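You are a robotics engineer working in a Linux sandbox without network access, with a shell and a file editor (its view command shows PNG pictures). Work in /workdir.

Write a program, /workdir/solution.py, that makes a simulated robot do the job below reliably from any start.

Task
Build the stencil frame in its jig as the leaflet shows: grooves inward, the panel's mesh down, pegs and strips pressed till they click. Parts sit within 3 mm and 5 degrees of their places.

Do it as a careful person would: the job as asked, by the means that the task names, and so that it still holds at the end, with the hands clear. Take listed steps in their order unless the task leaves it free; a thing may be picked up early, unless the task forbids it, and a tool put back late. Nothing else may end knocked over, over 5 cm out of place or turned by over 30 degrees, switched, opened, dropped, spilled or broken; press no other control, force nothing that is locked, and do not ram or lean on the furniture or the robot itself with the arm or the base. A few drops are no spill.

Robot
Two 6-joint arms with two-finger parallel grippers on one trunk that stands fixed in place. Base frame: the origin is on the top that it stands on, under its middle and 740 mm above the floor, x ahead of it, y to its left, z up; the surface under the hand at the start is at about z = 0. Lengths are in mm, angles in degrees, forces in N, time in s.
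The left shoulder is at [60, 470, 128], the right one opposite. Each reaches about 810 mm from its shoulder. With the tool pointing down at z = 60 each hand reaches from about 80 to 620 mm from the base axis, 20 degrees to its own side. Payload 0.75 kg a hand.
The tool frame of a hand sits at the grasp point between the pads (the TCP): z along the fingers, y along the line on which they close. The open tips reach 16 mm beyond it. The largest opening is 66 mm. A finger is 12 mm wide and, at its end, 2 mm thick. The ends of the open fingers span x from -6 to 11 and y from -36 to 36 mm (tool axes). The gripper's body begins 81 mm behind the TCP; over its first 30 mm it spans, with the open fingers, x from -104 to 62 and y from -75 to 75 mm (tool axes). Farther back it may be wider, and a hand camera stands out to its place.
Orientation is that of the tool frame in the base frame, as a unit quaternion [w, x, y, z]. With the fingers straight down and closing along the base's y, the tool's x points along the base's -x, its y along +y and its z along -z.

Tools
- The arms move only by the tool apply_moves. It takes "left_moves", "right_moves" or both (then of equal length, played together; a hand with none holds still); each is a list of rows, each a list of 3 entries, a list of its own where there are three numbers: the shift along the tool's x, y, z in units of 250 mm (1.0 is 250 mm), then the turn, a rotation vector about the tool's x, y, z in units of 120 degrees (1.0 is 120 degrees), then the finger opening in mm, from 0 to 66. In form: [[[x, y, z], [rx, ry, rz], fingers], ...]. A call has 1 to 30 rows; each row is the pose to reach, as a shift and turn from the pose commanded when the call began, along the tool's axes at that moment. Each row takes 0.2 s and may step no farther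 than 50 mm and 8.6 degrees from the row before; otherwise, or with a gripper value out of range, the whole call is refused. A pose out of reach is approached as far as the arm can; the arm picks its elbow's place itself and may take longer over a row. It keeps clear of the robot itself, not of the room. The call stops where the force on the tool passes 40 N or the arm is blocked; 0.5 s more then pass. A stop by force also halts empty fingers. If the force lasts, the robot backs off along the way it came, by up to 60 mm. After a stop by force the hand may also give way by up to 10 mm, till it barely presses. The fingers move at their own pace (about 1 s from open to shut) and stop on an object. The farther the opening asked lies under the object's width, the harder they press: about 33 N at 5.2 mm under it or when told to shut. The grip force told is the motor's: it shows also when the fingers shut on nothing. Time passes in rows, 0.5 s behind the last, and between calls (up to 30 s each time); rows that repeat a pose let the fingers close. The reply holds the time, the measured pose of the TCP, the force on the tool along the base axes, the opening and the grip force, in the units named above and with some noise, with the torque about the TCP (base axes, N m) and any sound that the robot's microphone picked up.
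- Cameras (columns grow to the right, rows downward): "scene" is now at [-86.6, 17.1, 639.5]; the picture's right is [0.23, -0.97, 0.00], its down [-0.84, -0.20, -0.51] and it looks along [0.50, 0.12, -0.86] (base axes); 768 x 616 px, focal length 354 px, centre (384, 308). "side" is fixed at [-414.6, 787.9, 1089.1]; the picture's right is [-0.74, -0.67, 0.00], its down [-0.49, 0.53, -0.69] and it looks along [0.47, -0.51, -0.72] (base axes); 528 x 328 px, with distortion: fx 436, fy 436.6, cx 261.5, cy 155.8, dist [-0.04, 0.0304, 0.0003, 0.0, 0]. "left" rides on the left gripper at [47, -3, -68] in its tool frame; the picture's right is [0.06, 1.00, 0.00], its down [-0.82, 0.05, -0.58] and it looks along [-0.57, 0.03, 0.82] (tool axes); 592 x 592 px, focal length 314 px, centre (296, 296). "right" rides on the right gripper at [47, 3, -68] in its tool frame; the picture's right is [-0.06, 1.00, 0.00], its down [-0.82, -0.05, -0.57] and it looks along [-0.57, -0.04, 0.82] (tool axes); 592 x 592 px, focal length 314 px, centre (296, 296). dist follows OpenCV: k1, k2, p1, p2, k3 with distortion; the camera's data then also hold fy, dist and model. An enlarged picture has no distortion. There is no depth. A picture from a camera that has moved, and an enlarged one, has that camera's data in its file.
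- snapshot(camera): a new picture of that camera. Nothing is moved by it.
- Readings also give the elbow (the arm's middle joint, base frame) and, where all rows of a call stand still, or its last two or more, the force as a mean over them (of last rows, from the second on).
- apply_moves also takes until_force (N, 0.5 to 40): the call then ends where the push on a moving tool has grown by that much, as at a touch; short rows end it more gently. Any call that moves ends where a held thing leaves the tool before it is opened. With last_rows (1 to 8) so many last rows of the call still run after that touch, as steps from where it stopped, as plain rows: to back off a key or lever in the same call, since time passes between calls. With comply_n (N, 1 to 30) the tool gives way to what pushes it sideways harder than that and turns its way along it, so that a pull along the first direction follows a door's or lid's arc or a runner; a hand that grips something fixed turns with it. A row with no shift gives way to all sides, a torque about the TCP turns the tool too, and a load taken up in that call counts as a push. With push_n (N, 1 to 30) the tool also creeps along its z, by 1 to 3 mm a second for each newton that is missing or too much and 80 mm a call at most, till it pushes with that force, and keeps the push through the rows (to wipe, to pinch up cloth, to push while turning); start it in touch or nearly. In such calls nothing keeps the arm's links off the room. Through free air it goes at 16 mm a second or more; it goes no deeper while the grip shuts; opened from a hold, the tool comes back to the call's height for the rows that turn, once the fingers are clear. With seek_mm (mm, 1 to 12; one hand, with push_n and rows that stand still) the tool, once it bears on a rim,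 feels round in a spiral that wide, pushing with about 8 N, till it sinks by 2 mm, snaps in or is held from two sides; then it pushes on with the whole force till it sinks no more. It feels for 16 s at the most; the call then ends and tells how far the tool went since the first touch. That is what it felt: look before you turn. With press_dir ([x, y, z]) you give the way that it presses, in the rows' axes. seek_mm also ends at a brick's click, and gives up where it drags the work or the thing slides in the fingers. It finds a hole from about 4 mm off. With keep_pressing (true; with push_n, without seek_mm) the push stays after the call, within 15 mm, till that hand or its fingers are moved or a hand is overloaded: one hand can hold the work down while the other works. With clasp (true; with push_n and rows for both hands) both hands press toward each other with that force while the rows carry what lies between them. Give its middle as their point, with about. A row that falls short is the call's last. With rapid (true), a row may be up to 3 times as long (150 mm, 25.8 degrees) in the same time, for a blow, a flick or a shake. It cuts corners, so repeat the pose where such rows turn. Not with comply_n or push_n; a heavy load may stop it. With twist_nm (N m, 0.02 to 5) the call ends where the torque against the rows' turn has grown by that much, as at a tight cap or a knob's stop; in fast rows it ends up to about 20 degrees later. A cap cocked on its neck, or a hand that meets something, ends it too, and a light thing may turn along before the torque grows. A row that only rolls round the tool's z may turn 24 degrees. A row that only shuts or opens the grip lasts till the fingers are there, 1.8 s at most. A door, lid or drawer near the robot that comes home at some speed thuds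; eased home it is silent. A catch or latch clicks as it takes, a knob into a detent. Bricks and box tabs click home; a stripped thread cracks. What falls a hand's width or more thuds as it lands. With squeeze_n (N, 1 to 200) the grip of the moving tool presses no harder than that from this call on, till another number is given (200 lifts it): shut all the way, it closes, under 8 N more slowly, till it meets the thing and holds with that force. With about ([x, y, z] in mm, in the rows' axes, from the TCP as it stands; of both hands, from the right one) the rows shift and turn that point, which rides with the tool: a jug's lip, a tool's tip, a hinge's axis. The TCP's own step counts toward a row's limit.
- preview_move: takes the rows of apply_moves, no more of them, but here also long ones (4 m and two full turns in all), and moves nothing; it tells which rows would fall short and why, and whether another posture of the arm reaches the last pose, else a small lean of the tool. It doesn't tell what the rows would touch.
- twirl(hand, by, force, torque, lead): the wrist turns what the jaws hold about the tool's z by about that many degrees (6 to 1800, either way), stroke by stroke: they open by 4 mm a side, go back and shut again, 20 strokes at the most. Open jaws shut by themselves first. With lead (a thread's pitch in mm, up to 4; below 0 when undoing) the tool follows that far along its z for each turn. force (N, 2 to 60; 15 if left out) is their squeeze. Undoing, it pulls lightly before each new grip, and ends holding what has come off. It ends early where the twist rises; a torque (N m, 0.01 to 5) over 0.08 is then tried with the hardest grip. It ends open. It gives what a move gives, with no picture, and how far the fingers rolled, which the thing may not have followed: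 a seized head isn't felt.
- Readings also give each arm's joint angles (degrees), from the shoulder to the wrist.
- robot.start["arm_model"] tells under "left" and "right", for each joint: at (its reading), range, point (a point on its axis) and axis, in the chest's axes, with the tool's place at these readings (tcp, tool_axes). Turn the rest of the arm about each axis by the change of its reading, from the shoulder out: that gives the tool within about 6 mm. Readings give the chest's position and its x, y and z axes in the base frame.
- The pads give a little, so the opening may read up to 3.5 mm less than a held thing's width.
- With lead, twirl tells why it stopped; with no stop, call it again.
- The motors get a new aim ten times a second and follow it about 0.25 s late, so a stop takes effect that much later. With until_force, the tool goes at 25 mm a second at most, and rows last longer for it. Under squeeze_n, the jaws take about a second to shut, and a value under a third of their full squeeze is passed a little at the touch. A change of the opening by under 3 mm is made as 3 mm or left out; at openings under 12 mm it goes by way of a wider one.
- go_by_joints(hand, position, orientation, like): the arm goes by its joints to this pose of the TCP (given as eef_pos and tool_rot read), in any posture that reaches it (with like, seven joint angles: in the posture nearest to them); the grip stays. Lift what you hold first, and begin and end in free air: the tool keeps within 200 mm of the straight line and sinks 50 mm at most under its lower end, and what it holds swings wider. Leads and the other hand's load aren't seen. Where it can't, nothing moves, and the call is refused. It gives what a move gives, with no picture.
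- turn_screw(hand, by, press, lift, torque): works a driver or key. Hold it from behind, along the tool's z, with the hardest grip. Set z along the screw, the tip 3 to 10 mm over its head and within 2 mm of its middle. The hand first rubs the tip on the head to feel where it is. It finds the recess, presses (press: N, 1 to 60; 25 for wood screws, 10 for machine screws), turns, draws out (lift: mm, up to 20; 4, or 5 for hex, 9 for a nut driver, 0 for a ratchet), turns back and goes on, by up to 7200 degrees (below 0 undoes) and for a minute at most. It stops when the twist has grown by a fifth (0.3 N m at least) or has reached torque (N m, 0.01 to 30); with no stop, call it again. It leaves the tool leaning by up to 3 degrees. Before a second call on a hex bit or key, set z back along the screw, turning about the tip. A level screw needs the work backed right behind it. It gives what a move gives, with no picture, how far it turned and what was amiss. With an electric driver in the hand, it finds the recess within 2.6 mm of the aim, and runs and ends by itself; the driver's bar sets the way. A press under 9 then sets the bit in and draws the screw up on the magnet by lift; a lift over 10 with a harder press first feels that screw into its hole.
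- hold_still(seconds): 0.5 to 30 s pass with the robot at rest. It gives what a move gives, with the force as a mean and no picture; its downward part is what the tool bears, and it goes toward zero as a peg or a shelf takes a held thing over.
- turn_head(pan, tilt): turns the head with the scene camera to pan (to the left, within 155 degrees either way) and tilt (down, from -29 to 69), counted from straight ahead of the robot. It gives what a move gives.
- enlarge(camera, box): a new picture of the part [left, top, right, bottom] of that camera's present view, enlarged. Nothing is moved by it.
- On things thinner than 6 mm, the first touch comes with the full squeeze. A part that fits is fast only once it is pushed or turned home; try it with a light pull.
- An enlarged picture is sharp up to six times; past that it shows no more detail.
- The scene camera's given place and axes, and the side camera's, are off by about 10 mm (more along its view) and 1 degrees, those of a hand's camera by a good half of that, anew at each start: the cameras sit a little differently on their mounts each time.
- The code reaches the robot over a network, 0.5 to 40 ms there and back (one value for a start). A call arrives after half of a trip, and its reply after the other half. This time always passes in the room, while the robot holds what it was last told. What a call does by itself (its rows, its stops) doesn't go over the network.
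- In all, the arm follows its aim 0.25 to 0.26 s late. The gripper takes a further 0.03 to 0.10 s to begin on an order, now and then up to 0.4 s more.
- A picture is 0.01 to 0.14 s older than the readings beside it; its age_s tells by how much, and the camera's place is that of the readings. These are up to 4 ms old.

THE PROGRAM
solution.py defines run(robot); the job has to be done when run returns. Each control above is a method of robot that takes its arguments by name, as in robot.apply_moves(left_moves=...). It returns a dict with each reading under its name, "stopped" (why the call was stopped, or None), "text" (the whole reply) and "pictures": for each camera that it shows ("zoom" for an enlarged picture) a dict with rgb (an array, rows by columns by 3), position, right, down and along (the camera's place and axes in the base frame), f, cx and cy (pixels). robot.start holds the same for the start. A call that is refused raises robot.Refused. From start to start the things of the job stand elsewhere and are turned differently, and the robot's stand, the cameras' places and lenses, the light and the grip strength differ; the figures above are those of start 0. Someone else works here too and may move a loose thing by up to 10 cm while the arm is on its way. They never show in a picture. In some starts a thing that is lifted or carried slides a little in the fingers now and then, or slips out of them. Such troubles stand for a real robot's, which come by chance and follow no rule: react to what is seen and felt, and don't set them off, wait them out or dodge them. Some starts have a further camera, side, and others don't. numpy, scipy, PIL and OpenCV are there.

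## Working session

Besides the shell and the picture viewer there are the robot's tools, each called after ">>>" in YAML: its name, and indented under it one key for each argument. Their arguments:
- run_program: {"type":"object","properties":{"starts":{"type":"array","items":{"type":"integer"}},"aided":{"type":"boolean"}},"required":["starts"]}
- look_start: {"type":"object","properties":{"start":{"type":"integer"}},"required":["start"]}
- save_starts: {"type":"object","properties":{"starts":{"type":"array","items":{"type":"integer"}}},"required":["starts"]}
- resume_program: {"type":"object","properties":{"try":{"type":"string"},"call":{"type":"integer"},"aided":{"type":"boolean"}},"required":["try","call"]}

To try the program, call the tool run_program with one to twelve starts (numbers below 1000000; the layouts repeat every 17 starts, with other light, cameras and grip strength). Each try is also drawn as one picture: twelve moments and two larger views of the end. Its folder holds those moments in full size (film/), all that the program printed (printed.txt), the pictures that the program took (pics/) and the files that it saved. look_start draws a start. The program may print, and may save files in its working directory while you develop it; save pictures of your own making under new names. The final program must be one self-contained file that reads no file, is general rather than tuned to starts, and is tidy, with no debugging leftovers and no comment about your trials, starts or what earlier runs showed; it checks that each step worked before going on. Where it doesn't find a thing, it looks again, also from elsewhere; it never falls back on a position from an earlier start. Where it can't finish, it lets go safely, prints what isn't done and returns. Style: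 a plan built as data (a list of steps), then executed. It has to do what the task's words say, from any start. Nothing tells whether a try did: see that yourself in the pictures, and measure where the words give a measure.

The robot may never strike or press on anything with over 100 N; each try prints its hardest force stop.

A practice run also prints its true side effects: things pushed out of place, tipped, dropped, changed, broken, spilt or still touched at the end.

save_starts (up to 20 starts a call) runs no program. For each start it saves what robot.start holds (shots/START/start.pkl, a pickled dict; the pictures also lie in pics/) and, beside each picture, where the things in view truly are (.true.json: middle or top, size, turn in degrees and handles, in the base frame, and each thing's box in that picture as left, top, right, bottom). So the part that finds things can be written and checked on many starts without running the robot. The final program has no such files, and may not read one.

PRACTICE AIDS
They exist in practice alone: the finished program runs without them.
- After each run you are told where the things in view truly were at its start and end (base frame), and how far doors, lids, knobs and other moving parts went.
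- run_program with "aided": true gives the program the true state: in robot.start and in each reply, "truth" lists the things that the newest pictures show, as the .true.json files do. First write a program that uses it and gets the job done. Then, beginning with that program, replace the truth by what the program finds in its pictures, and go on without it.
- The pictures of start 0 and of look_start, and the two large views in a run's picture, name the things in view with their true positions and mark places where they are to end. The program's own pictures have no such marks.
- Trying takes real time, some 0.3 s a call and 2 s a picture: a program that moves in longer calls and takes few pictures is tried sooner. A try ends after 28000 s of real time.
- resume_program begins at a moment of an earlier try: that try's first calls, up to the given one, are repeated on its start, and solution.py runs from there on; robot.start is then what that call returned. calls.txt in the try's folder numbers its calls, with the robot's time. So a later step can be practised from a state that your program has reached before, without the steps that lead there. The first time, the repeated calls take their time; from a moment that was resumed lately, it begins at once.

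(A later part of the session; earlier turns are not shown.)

```bash
cd /workdir && cat src/0_head.py src/a_math.py src/b_shape.py src/c_parts.py
```

```text
import collections
import functools
import itertools
import math

import cv2
import numpy as np
from scipy.spatial import ConvexHull
from scipy.spatial.transform import Rotation
# ---------------------------------------------------------------- poses

def turn(vec):
    """Rotation matrix of a rotation vector in degrees."""
    return cv2.Rodrigues(np.radians(np.asarray(vec, float)))[0]


def turn_vec(rot):
    """Rotation vector, in degrees, of a rotation matrix."""
    return Rotation.from_matrix(rot).as_rotvec(degrees=True)


def rot_x(angle):
    c, s = math.cos(math.radians(angle)), math.sin(math.radians(angle))
    return np.array([[1, 0, 0], [0, c, -s], [0, s, c]])


def rot_y(angle):
    c, s = math.cos(math.radians(angle)), math.sin(math.radians(angle))
    return np.array([[c, 0, s], [0, 1, 0], [-s, 0, c]])


def rot_z(angle):
    c, s = math.cos(math.radians(angle)), math.sin(math.radians(angle))
    return np.array([[c, -s, 0], [s, c, 0], [0, 0, 1]])


def pose(rot=None, at=(0, 0, 0)):
    out = np.eye(4)
    out[:3, 3] = at
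    if rot is not None:
        out[:3, :3] = rot
    return out


def inverse(p):
    out = p.copy()
    out[..., :3, :3] = np.swapaxes(p[..., :3, :3], -1, -2)
    out[..., :3, 3:] = -out[..., :3, :3] @ p[..., :3, 3:]
    return out


def carry(p, points):
    """Points of the frame p, or of each of a stack of frames, expressed in the frame that p is given in."""
    return np.asarray(points, float) @ np.swapaxes(p[..., :3, :3], -1, -2) + (p[:, None, :3, 3] if p.ndim > 2 else p[:3, 3])


def shifted(p, by):
    out = p.copy()
    out[..., :3, 3] += by
    return out


def nudged(p, step):
    """p shifted by step[:3] and turned about its own origin by step[3:], both in the outer axes."""
    return pose(turn(step[3:6]) @ p[:3, :3], p[:3, 3] + step[:3])


def gap(a, b):
    """The step for which nudged(a, step) is b; also for stacks of poses."""
    return np.concatenate([b[..., :3, 3] - a[..., :3, 3], turn_vec(b[..., :3, :3] @ np.swapaxes(a[..., :3, :3], -1, -2))], -1)


def unit(v):
    v = np.asarray(v, float)
    return v / np.maximum(np.linalg.norm(v, axis=-1, keepdims=True), 1e-12)


def angle_between(a, b):
    return math.degrees(math.acos(np.clip(unit(a) @ unit(b), -1, 1)))


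def least_turn(a, b):
    """The smallest rotation that takes direction a to direction b."""
    axis = np.cross(a, b)
    if np.linalg.norm(axis) < 1e-9:
        axis = np.cross(a, [0.6, 0.8, 0.1])
    return turn(unit(axis) * angle_between(a, b))


def wrapped(angle):
    return (angle + 180) % 360 - 180


norm = np.linalg.norm
UP = np.array([0., 0., 1.])
ORIGIN = np.eye(4)
DOWN = np.diag([-1., 1., -1.])
# ---------------------------------------------------------------- solid models

class Solid:
    """A convex body between two outlines that have equally many corners."""

    def __init__(self, low, high, bevel=0.0, edged=True):
        low, high = np.array(low, float), np.array(high, float)
        self.corners = np.vstack([low, high])
        self.bevel = bevel
        planes = ConvexHull(self.corners).equations
        self.planes = planes[np.unique(planes.round(5) + 0.0, axis=0, return_index=True)[1]]
        self.wires = [(o[i - 1], o[i]) for o in (low, high) for i in range(len(o))] + list(zip(low, high))
        self.edges = self.wires if edged else []


def outline(x0, x1, y0, y1, z):
    return [(x0, y0, z), (x1, y0, z), (x1, y1, z), (x0, y1, z)]


def block(x0, x1, y0, y1, z0, z1, **how):
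    return Solid(outline(x0, x1, y0, y1, z0), outline(x0, x1, y0, y1, z1), **how)


def drum(x, y, radius, z0, z1, top_radius=None):
    ring = np.array([(math.cos(a), math.sin(a), 0) for a in np.arange(12) * math.pi / 6])
    return Solid(ring * radius + (x, y, z0), ring * (top_radius or radius) + (x, y, z1), edged=False)


def rim(x, y, z, radius, up, outward=1, bevel=0.0, count=40):
    """Edge samples of a circular rim; up and outward tell on which sides of it the air is."""
    a = np.arange(count) * 2 * math.pi / count
    out = np.c_[np.cos(a), np.sin(a), 0 * a]
    air = unit(out * outward + up * UP)
    centre = out * radius + (x, y, z) - air * bevel * math.sqrt(2)
    return np.c_[centre, np.cross(UP, out), air, np.tile([math.sqrt(.5), bevel, 0], (count, 1))]


def flank(radius, z0, z1, count=10):
    """Edge samples of the two outlines of a cylinder about the z axis."""
    return np.array([(0, 0, z, 0, 0, 1, 0, 0, 0, 1, radius, side)
                     for side in (1, -1) for z in np.linspace(z0, z1, count)])


class Shape:
    """A union of solids, less some hollows, with samples along its edges.

    An edge sample is a row: point, tangent, direction into the air, cosine of
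    half the angle that the material fills, radius of the rounding, side.
    """

    def __init__(self, solids, hollows=(), round_edges=(), colour=None, step=2.0):
        self.solids, self.hollows, self.colour = list(solids), list(hollows), colour
        most = max(len(s.planes) for s in self.solids)
        self.planes = np.array([np.resize(s.planes, (most, 4)) for s in self.solids])
        corners = np.vstack([s.corners for s in self.solids])
        self.low, self.high = corners.min(0), corners.max(0)
        self.centre, self.radius = (self.low + self.high) / 2, norm(self.high - self.low) / 2
        self.box = np.array(list(itertools.product(*zip(self.low, self.high))))
        self.corners = corners
        self.edges = np.vstack([self._straight_edges(step)] + list(round_edges))

    def _filled(self, points):
        def within(solids):
            return np.any([(points @ s.planes[:, :3].T + s.planes[:, 3]).max(-1) < 1e-6 for s in solids], axis=0)
        return within(self.solids) & ~within(self.hollows) if self.hollows else within(self.solids)

    def _straight_edges(self, step):
        rows = []
        for solid in self.solids + self.hollows:
            for a, b in solid.edges:
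                length = norm(b - a) - 2 * solid.bevel - 1.0
                count = int(length / step + 0.37) + 1
                if length > 0.5:
                    along = ((np.arange(count) + 0.5) / count - 0.5) * length
                    rows += [np.r_[(a + b) / 2 + s * unit(b - a), unit(b - a), solid.bevel] for s in along]
        if not rows:
            return np.zeros((0, 12))
        rows = np.array(rows)
        point, tangent, bevel = rows[:, :3], rows[:, 3:6], rows[:, 6]
        u = unit(np.cross(tangent, np.eye(3)[np.abs(tangent).argmin(1)]))
        a = (np.arange(24) + 0.5) * math.pi / 12
        ring = u[:, None] * np.cos(a)[:, None] + np.cross(tangent, u)[:, None] * np.sin(a)[:, None]
        filled = self._filled(point[:, None] + 0.1 * ring)
        share = filled.sum(1)
        air = -unit((ring * filled[..., None]).sum(1))
        rows = np.c_[point - air * bevel[:, None] * math.sqrt(2), tangent, air,
                     np.cos(share * math.pi / 24), bevel, 0 * bevel]
        rows = rows[(share > 1) & (share < 23) & (np.abs(share - 12) > 1)]
        return rows[np.sort(np.unique(rows[:, :3].round(2), axis=0, return_index=True)[1])]

    @functools.lru_cache(maxsize=None)
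    def skin(self, step):
        """Points along all edges of the solids, about a step apart."""
        points = np.vstack([np.linspace(a, b, int(norm(b - a) / step) + 2) for s in self.solids for a, b in s.wires])
        return points[np.unique(np.floor(points / (0.5 * step) + 0.31), axis=0, return_index=True)[1]]

    def distance(self, points):
        """A lower bound of each point's distance from the shape; below 0 inside."""
        return (self.planes[..., :3] @ points.T + self.planes[..., 3:]).max(1).min(0)

    def hides(self, points, eye, grow):
        """Which points the shape, grown by so many mm, hides from the eye."""
        start = self.planes[..., :3] @ points.T + self.planes[..., 3:] - grow
        end = (self.planes[..., :3] @ eye + self.planes[..., 3] - grow)[..., None]
        cut = start / np.where(np.abs(start - end) < 1e-9, 1e-9, start - end)
        enter = np.where(start > 0, np.where(end > 0, 2, cut), 0).max(1)
        leave = np.where((end > 0) & (start <= 0), cut, 1).min(1)
        return (enter < leave).any(0)
# ---------------------------------------------------------------- the kit and the gripper

SLOT_Y = 5.05       # a bar's slots lie this far from its middle, on the side of its groove
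FLOOR = 23.0        # height of the jig's floor
BOARD_TOP = 9.0


def slot(x):
    return block(x - 30.5, x + 30.5, SLOT_Y - 3.1, SLOT_Y + 3.1, 0, 10)


def make_long_bar():
    return Shape([block(-130, 130, -17, 17, -10, 0), block(-95, 95, -17, 17, 0, 5), block(-95, 95, -17, 12, 5, 10)],
                 [slot(-45), slot(45)], [rim(x, 0, 0, 4.5, 1, -1, count=24) for x in (-113, 113)], 'wood')


def make_short_bar():
    return Shape([block(-65.3, 65.3, -17, 17, -10, 0), block(-100, 100, -17, 17, 0, 5), block(-100, 100, -17, 12, 5, 10),
                  block(71, 100, 12, 17, 5, 10), block(-100, -71, 12, 17, 5, 10)],
                 [slot(0)], [rim(x, 0, 10, 4.5, 1, -1, count=24) for x in (-83, 83)], 'wood')


def make_panel():
    def ring(x, y, z0, z1):
        return [block(-x, x, 59.4, y, z0, z1), block(-x, x, -y, -59.4, z0, z1),
                block(89.5, x, -59.4, 59.4, z0, z1), block(-x, -89.5, -59.4, 59.4, z0, z1)]
    shape = Shape(ring(99.5, 69.5, 6, 10) + ring(94.5, 64.3, -10, 6) + [block(-89.5, 89.5, -59.4, 59.4, -10, -9)], step=3)
    shape.edges = shape.edges[shape.edges[:, 2] > 9]       # the walls mirror their surroundings
    return shape


def make_peg():
    return Shape([drum(0, 0, 9, 3, 15), drum(0, 0, 3.9, -13, 3), drum(0, 0, 2.7, -15, -13, 3.9)], [],
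                 [rim(0, 0, 15, 9, 1, bevel=2.0), rim(0, 0, 3, 9, -1), rim(0, 0, -15, 2.7, -1, count=16),
                  flank(9, 3.5, 12.5), flank(3.9, -12.5, 2.5)], 'black')


def make_strip():
    tip = Solid(outline(-28.8, 28.8, -1.85, 1.85, -8.5), outline(-30, 30, -2.6, 2.6, -6.8))
    return Shape([block(-34, 34, -11.5, 11.5, 0.5, 8.5, bevel=1.0), block(-30, 30, -2.6, 2.6, -6.8, 0.5), tip],
                 colour='blue', step=1.5)


def make_corners():
    def profile(inner, outer):
        return [(inner, FLOOR), (outer, FLOOR), (outer, 32), (inner + 3, 32), (inner, 27.8)]
    solids = []
    for mirror in itertools.product((1, -1), (1, -1), (1,)):
        solids.append(Solid(*[np.array([(x, y, z) for x, z in profile(131, 144.2)]) * mirror for y in (69.9, 114.1)]))
        solids.append(Solid(*[np.array([(x, y, z) for y, z in profile(101, 114.1)]) * mirror for x in (100, 130.2)]))
    return Shape(solids, colour='yellow', step=3)


def make_racks():
    return Shape([block(x - 36, x + 36, y - 9, y + 9, BOARD_TOP, 19.5) for x, y in RACK_SLOTS]
                 + [block(191.5, 398.5, -149, -121, BOARD_TOP, 22.6)],
                 [block(x - 31.2, x + 31.2, y - 3.2, y + 3.2, 12, 19.5) for x, y in RACK_SLOTS], [], 'wood', step=4)


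def make_fingers(opening):
    """Both fingers in the tool's axes; only the straight ends have edges that are fitted."""
    sections = [(16, -1.45, 8.45, 0, 2.1), (-24, -15, 16.9, 3.6, 17.4), (-38, -20, 29, 4.5, 23), (-81, -25, 29, 5, 26)]
    solids = []
    for side in (1, -1):
        cuts = [np.array(outline(x0, x1, y0 + opening / 2, y1 + opening / 2, z)) * (1, side, 1)
                for z, x0, x1, y0, y1 in sections]
        solids += [Solid(cuts[i + 1], cuts[i], edged=i == 0) for i in range(3)]
        solids[-3].edges = solids[-3].edges[4:]
    return Shape(solids, colour='black', step=1.0)


@functools.lru_cache(maxsize=None)
def fingers_at(tenths):
    return make_fingers(tenths / 10)


RACK_SLOTS = list(itertools.product((235, 355), (-75, -28, 19)))
SHAPES = {'long bar': make_long_bar(), 'short bar': make_short_bar(), 'panel': make_panel(),
          'peg': make_peg(), 'strip': make_strip()}
CORNERS, RACKS = make_corners(), make_racks()
JIG = Shape([block(-146, 146, -116, 116, BOARD_TOP, FLOOR, bevel=0.8)], colour='black', step=8)
BOARD = Shape([block(-440, 440, -165, 165, 0, BOARD_TOP, bevel=0.8)], step=12)
STATION = (CORNERS, RACKS, JIG, BOARD)
BACKDROP = Shape([Solid(outline(-215, 215, 177, 380, 0), outline(-215, 215, 332, 380, 265), edged=False),   # the leaflet
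                  Solid(outline(-800, 800, 372, 400, 0), outline(-800, 800, 372, 400, 900), edged=False)],  # the wall
                 colour=None)
PALM = Shape([block(-22, 27, -76, 76, -112, -72), block(27, 63, -13, 13, -90, -58), block(-104, -22, -33, 33, -130, -81),
              block(-36, 36, -36, 36, -230, -112)], step=50)
PEDESTALS = Shape([drum(0, 0, 56, 0, 60)] + [drum(60, y, radius, 0, top) for y in (-470, 470)
                                             for radius, top in ((120, 10), (80, 78), (42, 170))], colour='black')
POLE = Shape([drum(-20, 0, 55, 60, 900)])
```

```bash
cd /workdir && cat src/d_fit.py src/e_arm.py src/f_terrain.py
```

```text
# ---------------------------------------------------------------- fitting models to pictures

BOARD_COLOUR = (0.92, 1, 0.905)     # red, green and blue, in a light in which the pegs are grey


class View:
    """A picture, and the pose of its camera in the frame that things are fitted in."""

    def __init__(self, picture, camera=None, hiding=(), tint=(1, 1, 1)):
        self.rgb, self.hiding, self.maps = picture['rgb'], list(hiding), {}
        self.f, self.centre = picture['f'], np.array([picture['cx'], picture['cy']]) - 0.5
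        self.size = np.array(self.rgb.shape[1::-1])
        axes = np.c_[picture['right'], picture['down'], picture['along']]
        self.told = pose(Rotation.from_matrix(axes).as_matrix(), picture['position'])
        self.camera = self.told if camera is None else camera
        self.image = cv2.GaussianBlur(self.rgb / np.float32(tint), (0, 0), 0.8)

    @property
    def scale(self):
        """About how many pixels a millimetre on the table takes."""
        return self.f * max(-self.camera[2, 2], 0.5) / max(self.camera[2, 3] - 15, 50)

    def evidence(self, colour):
        """For each pixel, 1 where it surely shows a material, -1 where it surely doesn't."""
        if colour not in self.maps:
            self.maps[colour] = greyness(self.image, self.scale) if colour == 'black' else 2 * likeness(colour, self.image) - 1
        return self.maps[colour]

    def project(self, local):
        """Pixels of points that are given in the camera's axes."""
        return local[..., :2] / np.maximum(local[..., 2:], 1.0) * self.f + self.centre

    def pixels(self, points):
        return self.project(carry(inverse(self.camera), points))

    def on_level(self, pixels, z):
        """The points at height z that pixels show."""
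        flat = (np.asarray(pixels) - self.centre) / self.f
        rays = flat @ self.camera[:3, :2].T + self.camera[:3, 2]
        return self.camera[:3, 3] + rays * (z - self.camera[2, 3]) / np.minimum(rays[..., 2:], -1e-3)

    def sample(self, pixels):
        pixels = pixels.astype(np.float32)
        return cv2.remap(self.image, pixels[..., 0], pixels[..., 1], cv2.INTER_LINEAR, borderMode=cv2.BORDER_REPLICATE)


def disc(width):
    side = max(int(width) | 1, 3)
    return cv2.getStructuringElement(cv2.MORPH_ELLIPSE, (side, side))


def ramp(value, low, high):
    return np.clip((value - low) / (high - low), 0, 1)


def likeness(colour, rgb):
    """How well pixels match a material, from 0 to 1."""
    r, g, b = np.moveaxis(rgb, -1, 0) + 6.0
    if colour == 'blue':
        return ramp(b / r, 1.15, 1.6) * ramp(b / g, 1.02, 1.25)
    if colour == 'yellow':
        return ramp(g / b, 1.7, 2.4) * ramp(g / r, 0.68, 0.76)
    if colour == 'wood':
        return np.maximum(ramp(r / b, 1.08, 1.25) * ramp(r / g, 1.0, 1.06) * ramp(g / b, 0.95, 1.05), ramp(r, 225, 245))
    if colour == 'pink':
        return ramp(r / g, 1.5, 1.8) * ramp(b / g, 0.95, 1.15)
    if colour == 'black':
        return ramp(g, 200, 150) * ramp(np.hypot(r / g - 1, b / g - 1) - 0.13 * ramp(g, 85, 55), 0.32, 0.2)
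    return np.ones_like(r)


def greyness(image, scale):
    """Evidence of the pegs' grey. Their sides mirror what they lie on, so a dark board colour tells nothing."""
    r, g, b = cv2.split(cv2.GaussianBlur(image, (0, 0), 1.0) + 2)
    u, v = r / g, b / g
    tinge, off_board = cv2.magnitude(u - 1, v - 1), cv2.magnitude(u - BOARD_COLOUR[0], v - BOARD_COLOUR[2])
    board = g[::4, ::4][off_board[::4, ::4] < 0.03]
    level = float(np.median(board)) if len(board) > 300 else 95.0
    grey = ramp(off_board, 0.055, 0.09) * ramp(tinge, 0.22, 0.15) * ramp(g, 170, 130)
    lit = ramp(g / level, 0.5, 0.72)
    other = np.maximum(ramp(tinge + 0.16 * lit, 0.38, 0.46), ramp(off_board, 0.07, 0.04) * lit)
    return cv2.morphologyEx(grey, cv2.MORPH_OPEN, disc(min(2.5 * scale, 7))) - np.maximum(other, ramp(g, 150, 190))


class Trace:
    """The edges that a shape should show in a view, and the picture's edges near each of them."""

    def __init__(self, view, shape, seen, others, reach, most=220):
        self.view = view
        edges, eye = shape.edges, inverse(seen)[:3, 3]
        tangent, air, fill, bevel, side = edges[:, 3:6], edges[:, 6:9], edges[:, 9], edges[:, 10], edges[:, 11]
        sight = eye - edges[:, :3]
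        across = np.cross(tangent, unit(sight))
        foreshort = norm(across, axis=1)
        across = unit(across)
        toward = np.cross(across, tangent)
        facing = (toward * air).sum(1)
        across *= np.where(side != 0, side, np.where((across * air).sum(1) < 0, -1, 1))[:, None]
        contour = np.abs(facing) < fill
        lean = np.clip(bevel / np.maximum(norm(sight, axis=1) * foreshort, 1e-6), 0, 0.9)[:, None]
        crest = np.where(contour[:, None], across * np.sqrt(1 - lean ** 2) + toward * lean, air)
        point = edges[:, :3] + bevel[:, None] * crest
        local = carry(seen, point)
        pixel = view.project(local)
        ok = (contour | ((facing > fill) & (bevel * view.f < 4 * local[:, 2]))) & (foreshort > 0.3) & (local[:, 2] > 15)
        index = np.flatnonzero(ok & ((pixel > 4) & (pixel < view.size - 5)).all(1))
        each = max(len(index) / (2 * most), 1)
        index = index[np.linspace(0, len(index) - 1, min(len(index), 2 * most)).astype(int)]
        index = index[~shape.hides(point[index], eye, -0.3 - 0.2 * min(bevel.max(), 1.5))]
        for other, other_seen, margin in others:
            back = inverse(other_seen)
            there = carry(back, local[index])
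            ray = unit(there - back[:3, 3])
            if len(index) and norm(np.cross(ray, other.centre - back[:3, 3]), axis=1).min() < other.radius + margin:
                index = index[~other.hides(there, back[:3, 3], margin)]
        self.expected = len(index) * each
        index = index[np.linspace(0, len(index) - 1, min(len(index), most)).astype(int)]
        self.index, self.point, self.contour = index, point[index], contour[index]
        self.count, self.trust = len(index), np.where(contour | (bevel == 0), 1, 0.3)[index]
        if self.count:
            pixel = pixel[index]
            along = unit(view.project(carry(seen, self.point + 0.1 * tangent[index])) - pixel)
            normal = np.c_[along[:, 1], -along[:, 0]]
            outward = view.project(carry(seen, self.point + 0.1 * across[index])) - pixel
            self.normal = normal * np.sign((normal * outward).sum(1))[:, None]
            self.pixel, self.scale = pixel, view.f / norm(local[index], axis=1)
            self._search(shape.colour, along, reach)

    def _search(self, colour, along, reach):
        """Up to three edges of the picture across each sample, with their merits."""
        span = max(reach * np.median(self.scale), 3.5)
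        pitch = max(1.0, span / 22)
        half = int(span / pitch) + 4
        steps = np.arange(-half, half + 1) * pitch
        grid = self.pixel[:, None] + self.normal[:, None] * steps[:, None]
        line = sum(self.view.sample(grid + along[:, None] * s) for s in (-2, 0, 2)) / 3
        slope = norm(line[:, 2:] - line[:, :-2], axis=2)
        like = likeness(colour, line)
        before, here, after = slope[:, 1:-3], slope[:, 2:-2], slope[:, 3:-1]
        inner, outer = np.maximum(like[:, :-6], like[:, 1:-5]), np.minimum(like[:, 6:], like[:, 5:-1])
        contrast = here / (line[:, 3:-3].mean(2) + 25)
        merit = contrast ** 2 / (contrast ** 2 + 0.06 ** 2) * (0.7 + 0.3 * ramp(contrast, 0, 0.5))
        merit *= 0.03 + np.where(self.contour[:, None], inner, np.maximum(inner, outer))
        if colour in ('blue', 'yellow'):
            merit *= np.where(self.contour[:, None], 1 - 0.6 * outer, 1)
        merit *= (here >= before) & (here > after)
        best = np.argsort(-merit, axis=1)[:, :3]
        rows = np.arange(self.count)[:, None]
        fine = 0.5 * (before - after) / np.minimum(before - 2 * here + after, -1e-6)
        self.offset = steps[3:-3][best] + np.clip(fine[rows, best], -0.5, 0.5) * pitch
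        self.merit = merit[rows, best]

    def moved(self, seen):
        """How far, in pixels, each sample moves across its edge if the shape is seen so."""
        return ((self.view.project(carry(seen, self.point)) - self.pixel) * self.normal).sum(1)

    def match(self, moved, spread):
        """Residual, weight and support of each sample for a tolerance in mm."""
        sigma = np.maximum(spread * self.scale, 0.6)[:, None]
        miss = self.offset - moved[:, None]
        belief = self.merit * np.exp(-0.5 * (miss / sigma) ** 2)
        total = belief.sum(1)
        return (belief * miss).sum(1) / (total + 1e-9), self.trust * total / (total + 0.15) / sigma[:, 0] ** 2, belief.max(1)


def solve(layout, sigma, reach, finest=0.2, start=None, prior=None):
    """Finds the parameters for which the edges of some shapes lie on those of the pictures.

    layout(x) lists (view, shape, pose of the shape in the camera, others that may hide it);
    sigma is how far each parameter is expected from 0; prior(x) gives further residuals.
    Returns the parameters, their covariance and each entry's share of edges found.
    """
    sigma = np.asarray(sigma, float)
    x = np.zeros(len(sigma)) if start is None else np.array(start, float)
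    probes = np.diag(np.minimum(sigma, 0.05))
    spread, normal = max(reach / 2, finest), np.diag(sigma ** -2.0)
    for last in itertools.count():
        traces = [Trace(*entry, reach=2.5 * spread) for entry in layout(x)]
        live = [i for i, t in enumerate(traces) if t.count]
        if not live:
            return x, np.diag(sigma ** 2), traces
        tried = [layout(x + d) for d in probes]
        slopes = [np.array([traces[i].moved(t[i][2]) for t in tried]).T / probes.diagonal() for i in live]
        if prior is not None:
            rest = prior(x)
            bend = np.array([prior(x + d) - rest for d in probes]).T / probes.diagonal()
        step = np.zeros(len(x))
        for _ in range(5):
            normal, pull = np.diag(sigma ** -2.0), -(x + step) / sigma ** 2
            if prior is not None:
                normal, pull = normal + bend.T @ bend, pull - bend.T @ (rest + bend @ step)
            for i, slope in zip(live, slopes):
                miss, weight, _ = traces[i].match(slope @ step, spread)
                weight = weight * max(0.5, min(spread, 4.0))
                normal, pull = normal + slope.T @ (slope * weight[:, None]), pull + slope.T @ (weight * miss)
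            step += np.linalg.solve(normal, pull)
        x = x + step
        if spread <= finest:
            break
        spread = max(spread * 0.6, finest)
    traces = [Trace(*entry, reach=1.5) for entry in layout(x)]
    return x, np.linalg.inv(normal), traces


def support(traces, spread=0.4):
    """The share of the expected edges that the pictures show."""
    found = [t.match(np.zeros(t.count), spread)[2] for t in traces if t.count]
    return float(np.concatenate(found).mean()) if found else 0.0
# ---------------------------------------------------------------- arm kinematics

SHOULDER = np.array([60, 470, 128.])        # of the left arm; the right one is its mirror image
UPPER_ARM, UPPER_BEND = math.hypot(59.55, 300), math.degrees(math.atan2(59.55, 300))
FOREARM, HAND_LENGTH = 300.0, 199.74
JOINT_RANGE = np.array([[-120, -70, 14, -165, 14, -170], [120, 66, 168, 165, 121, 170.]])
CAMERA_MOUNT = {1: pose(turn((-28.08, -26.45, 83.6)), (45.7, -4.3, -68.65)),
                -1: pose(turn((-26.87, -28.56, 90.22)), (46.88, 3.48, -68.25))}
ERROR_SIZE = np.r_[0.5, 0.5, 0.6, 1.5, 1.5, 1.5,        # joint zeros
                   14, 14, 2, 0.2, 0.2, 1.0,            # place of the arm's foot beside the jig
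                   1.5, 0.8, 1.2,                       # link lengths
                   0.4, 0.4, 0.4, 0.25, 0.25, 0.25,     # fingers on the wrist
                   4, 4, 4, 0.7, 0.7, 0.7]              # camera on the hand


def rotations(axis, angles):
    """A stack of rotations about one coordinate axis."""
    c, s = np.cos(np.radians(angles)), np.sin(np.radians(angles))
    out = np.zeros(np.shape(angles) + (3, 3))
    i, j = (axis + 1) % 3, (axis + 2) % 3
    out[..., axis, axis], out[..., i, i], out[..., j, j], out[..., i, j], out[..., j, i] = 1, c, c, -s, s
    return out


class Arm:
    """Joint angles to tool poses and back, for stacks of them, with the given errors of build."""

    def __init__(self, side, base=ORIGIN, errors=0 * ERROR_SIZE):
        self.side, self.base, self.errors = side, base, errors
        self.zeros = errors[:6]
        self.foot = nudged(base @ pose(at=SHOULDER * (1, side, 1)), errors[6:12])
        self.stand_off, self.upper, self.fore = errors[12:15] + (0, UPPER_ARM, FOREARM)
        self.tip = nudged(pose(at=(0, 0, HAND_LENGTH)), errors[15:21])
        self.mount = nudged(CAMERA_MOUNT[side], errors[21:])

    def chain(self, q):
        """Elbow, wrist and tool pose."""
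        q = np.asarray(q, float) + self.zeros
        waist = rotations(2, q[..., 0])
        elbow = waist[..., 0] * self.stand_off + (waist @ rotations(1, q[..., 1] + UPPER_BEND))[..., 2] * self.upper
        fore = waist @ rotations(1, q[..., 1] + q[..., 2])
        wrist = np.zeros(q.shape[:-1] + (4, 4))
        wrist[..., :3, :3] = fore @ rotations(2, q[..., 3]) @ rotations(1, q[..., 4]) @ rotations(2, q[..., 5])
        wrist[..., :3, 3], wrist[..., 3, 3] = elbow + fore[..., 2] * self.fore, 1
        wrist = self.foot @ wrist
        return carry(self.foot, elbow), wrist[..., :3, 3], wrist @ self.tip

    def tool(self, q):
        return self.chain(q)[2]

    def joints(self, tool):
        """The angles with the elbow up and the wrist bent down; NaN where the arm is too short."""
        wrist = inverse(self.foot) @ tool @ inverse(self.tip)
        x, y, z = np.moveaxis(wrist[..., :3, 3], -1, 0)
        out = np.hypot(x, y) - self.stand_off
        cosine = (out ** 2 + z ** 2 - self.upper ** 2 - self.fore ** 2) / (2 * self.upper * self.fore)
        bend = np.arccos(np.where(np.abs(cosine) < 1, cosine, np.nan))
        lift = np.arctan2(out, z) - np.arctan2(self.fore * np.sin(bend), self.upper + self.fore * cosine)
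        waist, lift, bend = np.degrees(np.arctan2(y, x)), np.degrees(lift), np.degrees(bend)
        w = rotations(1, -lift - bend) @ rotations(2, -waist) @ wrist[..., :3, :3]
        hand = np.degrees([np.arctan2(w[..., 1, 2], w[..., 0, 2]), np.arccos(np.clip(w[..., 2, 2], -1, 1)),
                           np.arctan2(w[..., 2, 1], -w[..., 2, 0])])
        return np.stack([waist, lift - UPPER_BEND, bend + UPPER_BEND, *hand], -1) - self.zeros

    def slopes(self, q, point=(0, 0, 0)):
        """How a point of the tool shifts and turns for a degree of each joint."""
        tools = self.tool(q + np.vstack([np.zeros(6), 0.01 * np.eye(6)])) @ pose(at=point)
        return gap(tools[0], tools[1:]).T / 0.01

    def weight_on_joints(self, q):
        """The torque of gravity on each joint, in N m."""
        elbow, wrist, tool = self.chain(q[..., None, :] + np.vstack([np.zeros(6), 0.01 * np.eye(6)]))
        energy = 7.9 * elbow[..., 2] + 7.9 * wrist[..., 2] + 3.5 * tool[..., 2, 3]
        return (energy[..., :1] - energy[..., 1:]) / 1000 / math.radians(0.01)


def joint_room(q):
    """Degrees to the nearest joint limit; below 0 for postures that can't be taken."""
    return np.nan_to_num(np.minimum(q - JOINT_RANGE[0], JOINT_RANGE[1] - q).min(-1), nan=-99)


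def calibrated(arm, sightings):
    """The arm whose errors explain best where its camera was found: joint angles, pose and covariance for each."""
    q, found = np.array([s[0] for s in sightings]), np.array([s[1] for s in sightings])
    floor = np.diag([0.25, 0.25, 0.25, 0.06, 0.06, 0.06]) ** 2
    whiten = np.array([np.linalg.inv(np.linalg.cholesky(3 * s[2] + floor)) for s in sightings])

    def misses(errors):
        tried = Arm(arm.side, arm.base, errors)
        return (whiten @ gap(tried.tool(q) @ tried.mount, found)[..., None])[..., 0]

    errors, weight = arm.errors, np.ones(len(q))
    for _ in range(3):
        miss = misses(errors)
        slope = np.stack([(miss - misses(errors + d)) / 0.01 for d in np.diag(ERROR_SIZE) * 0.01], -1)
        for _ in range(4):
            normal = np.eye(len(errors)) + np.einsum('n,nij,nik->jk', weight, slope, slope)
            step = np.linalg.solve(normal, np.einsum('n,nij,ni->j', weight, slope, miss) - errors / ERROR_SIZE)
            weight = 1 / (1 + ((miss - slope @ step) ** 2).sum(1) / 15)
        errors = errors + step * ERROR_SIZE
    return Arm(arm.side, arm.base, errors), weight
# ---------------------------------------------------------------- what stands on the table

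class Terrain:
    """The height of everything on the table, for each square millimetre of the jig's frame."""

    CORNER, CELLS = np.array([-900, -560]), np.array([1800, 980])

    def __init__(self, height=None):
        self.height = np.zeros(self.CELLS, np.float32) if height is None else height

    def _column(self, solid, at):
        """The cells under a solid, and its top over each; NaN beside it."""
        corners = carry(at, solid.corners)[:, :2] - self.CORNER
        low = np.clip(np.floor(corners.min(0)), 0, self.CELLS).astype(int)
        high = np.clip(np.ceil(corners.max(0)), 0, self.CELLS).astype(int)
        x, y = np.ogrid[low[0]:high[0], low[1]:high[1]]
        x, y = x + self.CORNER[0] + 0.5, y + self.CORNER[1] + 0.5
        top, bottom = np.inf, -np.inf
        for a, b, c, d in solid.planes @ inverse(at):
            level = -(a * x + b * y + d) / math.copysign(max(abs(c), 1e-6), c)
            top, bottom = (np.minimum(top, level), bottom) if math.copysign(1, c) > 0 else (top, np.maximum(bottom, level))
        return self.height[low[0]:high[0], low[1]:high[1]], np.where(top >= bottom, top, np.nan)

    def plus(self, bodies):
        """This terrain with more shapes, each at its pose, on it."""
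        out = Terrain(self.height.copy())
        for shape, at in bodies:
            for solid in shape.solids:
                cells, top = out._column(solid, at)
                np.fmax(cells, top, out=cells, casting='unsafe')
            for hollow in shape.hollows if at[2, 2] > 0.9 else ():
                cells, top = out._column(hollow, at)
                cells[~np.isnan(top)] = carry(at, hollow.corners)[:, 2].min()
        return out

    def grown(self, margin):
        """This terrain with everything so much wider to all sides; narrower for a margin below 0."""
        size = 2 * abs(margin) + 1
        form = cv2.getStructuringElement(cv2.MORPH_ELLIPSE if size < 10 else cv2.MORPH_RECT, (size, size))
        return Terrain((cv2.dilate if margin > 0 else cv2.erode)(self.height, form))

    def clearance(self, points):
        """How high the nearest of some points, or of each row of points, is over the terrain."""
        x = np.clip(points[..., 0] - self.CORNER[0], 0, self.CELLS[0] - 1).astype(np.intp)
        y = np.clip(points[..., 1] - self.CORNER[1], 0, self.CELLS[1] - 1).astype(np.intp)
        return (points[..., 2] - self.height[x, y]).min(-1)

    def dropped(self, shape, at, way, reach=45):
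        """The pose nearest to a given one, along a way, at which a shape comes to lie on the terrain."""
        steps = np.arange(-reach, reach, 0.5 if reach < 20 else 1.0)
        touching = self.clearance(carry(at, shape.skin(5)) + steps[:, None, None] * way) < 0
        landings = steps[1:][touching[1:] & ~touching[:-1]]
        return shifted(at, way * min(landings, key=abs, default=0))
```

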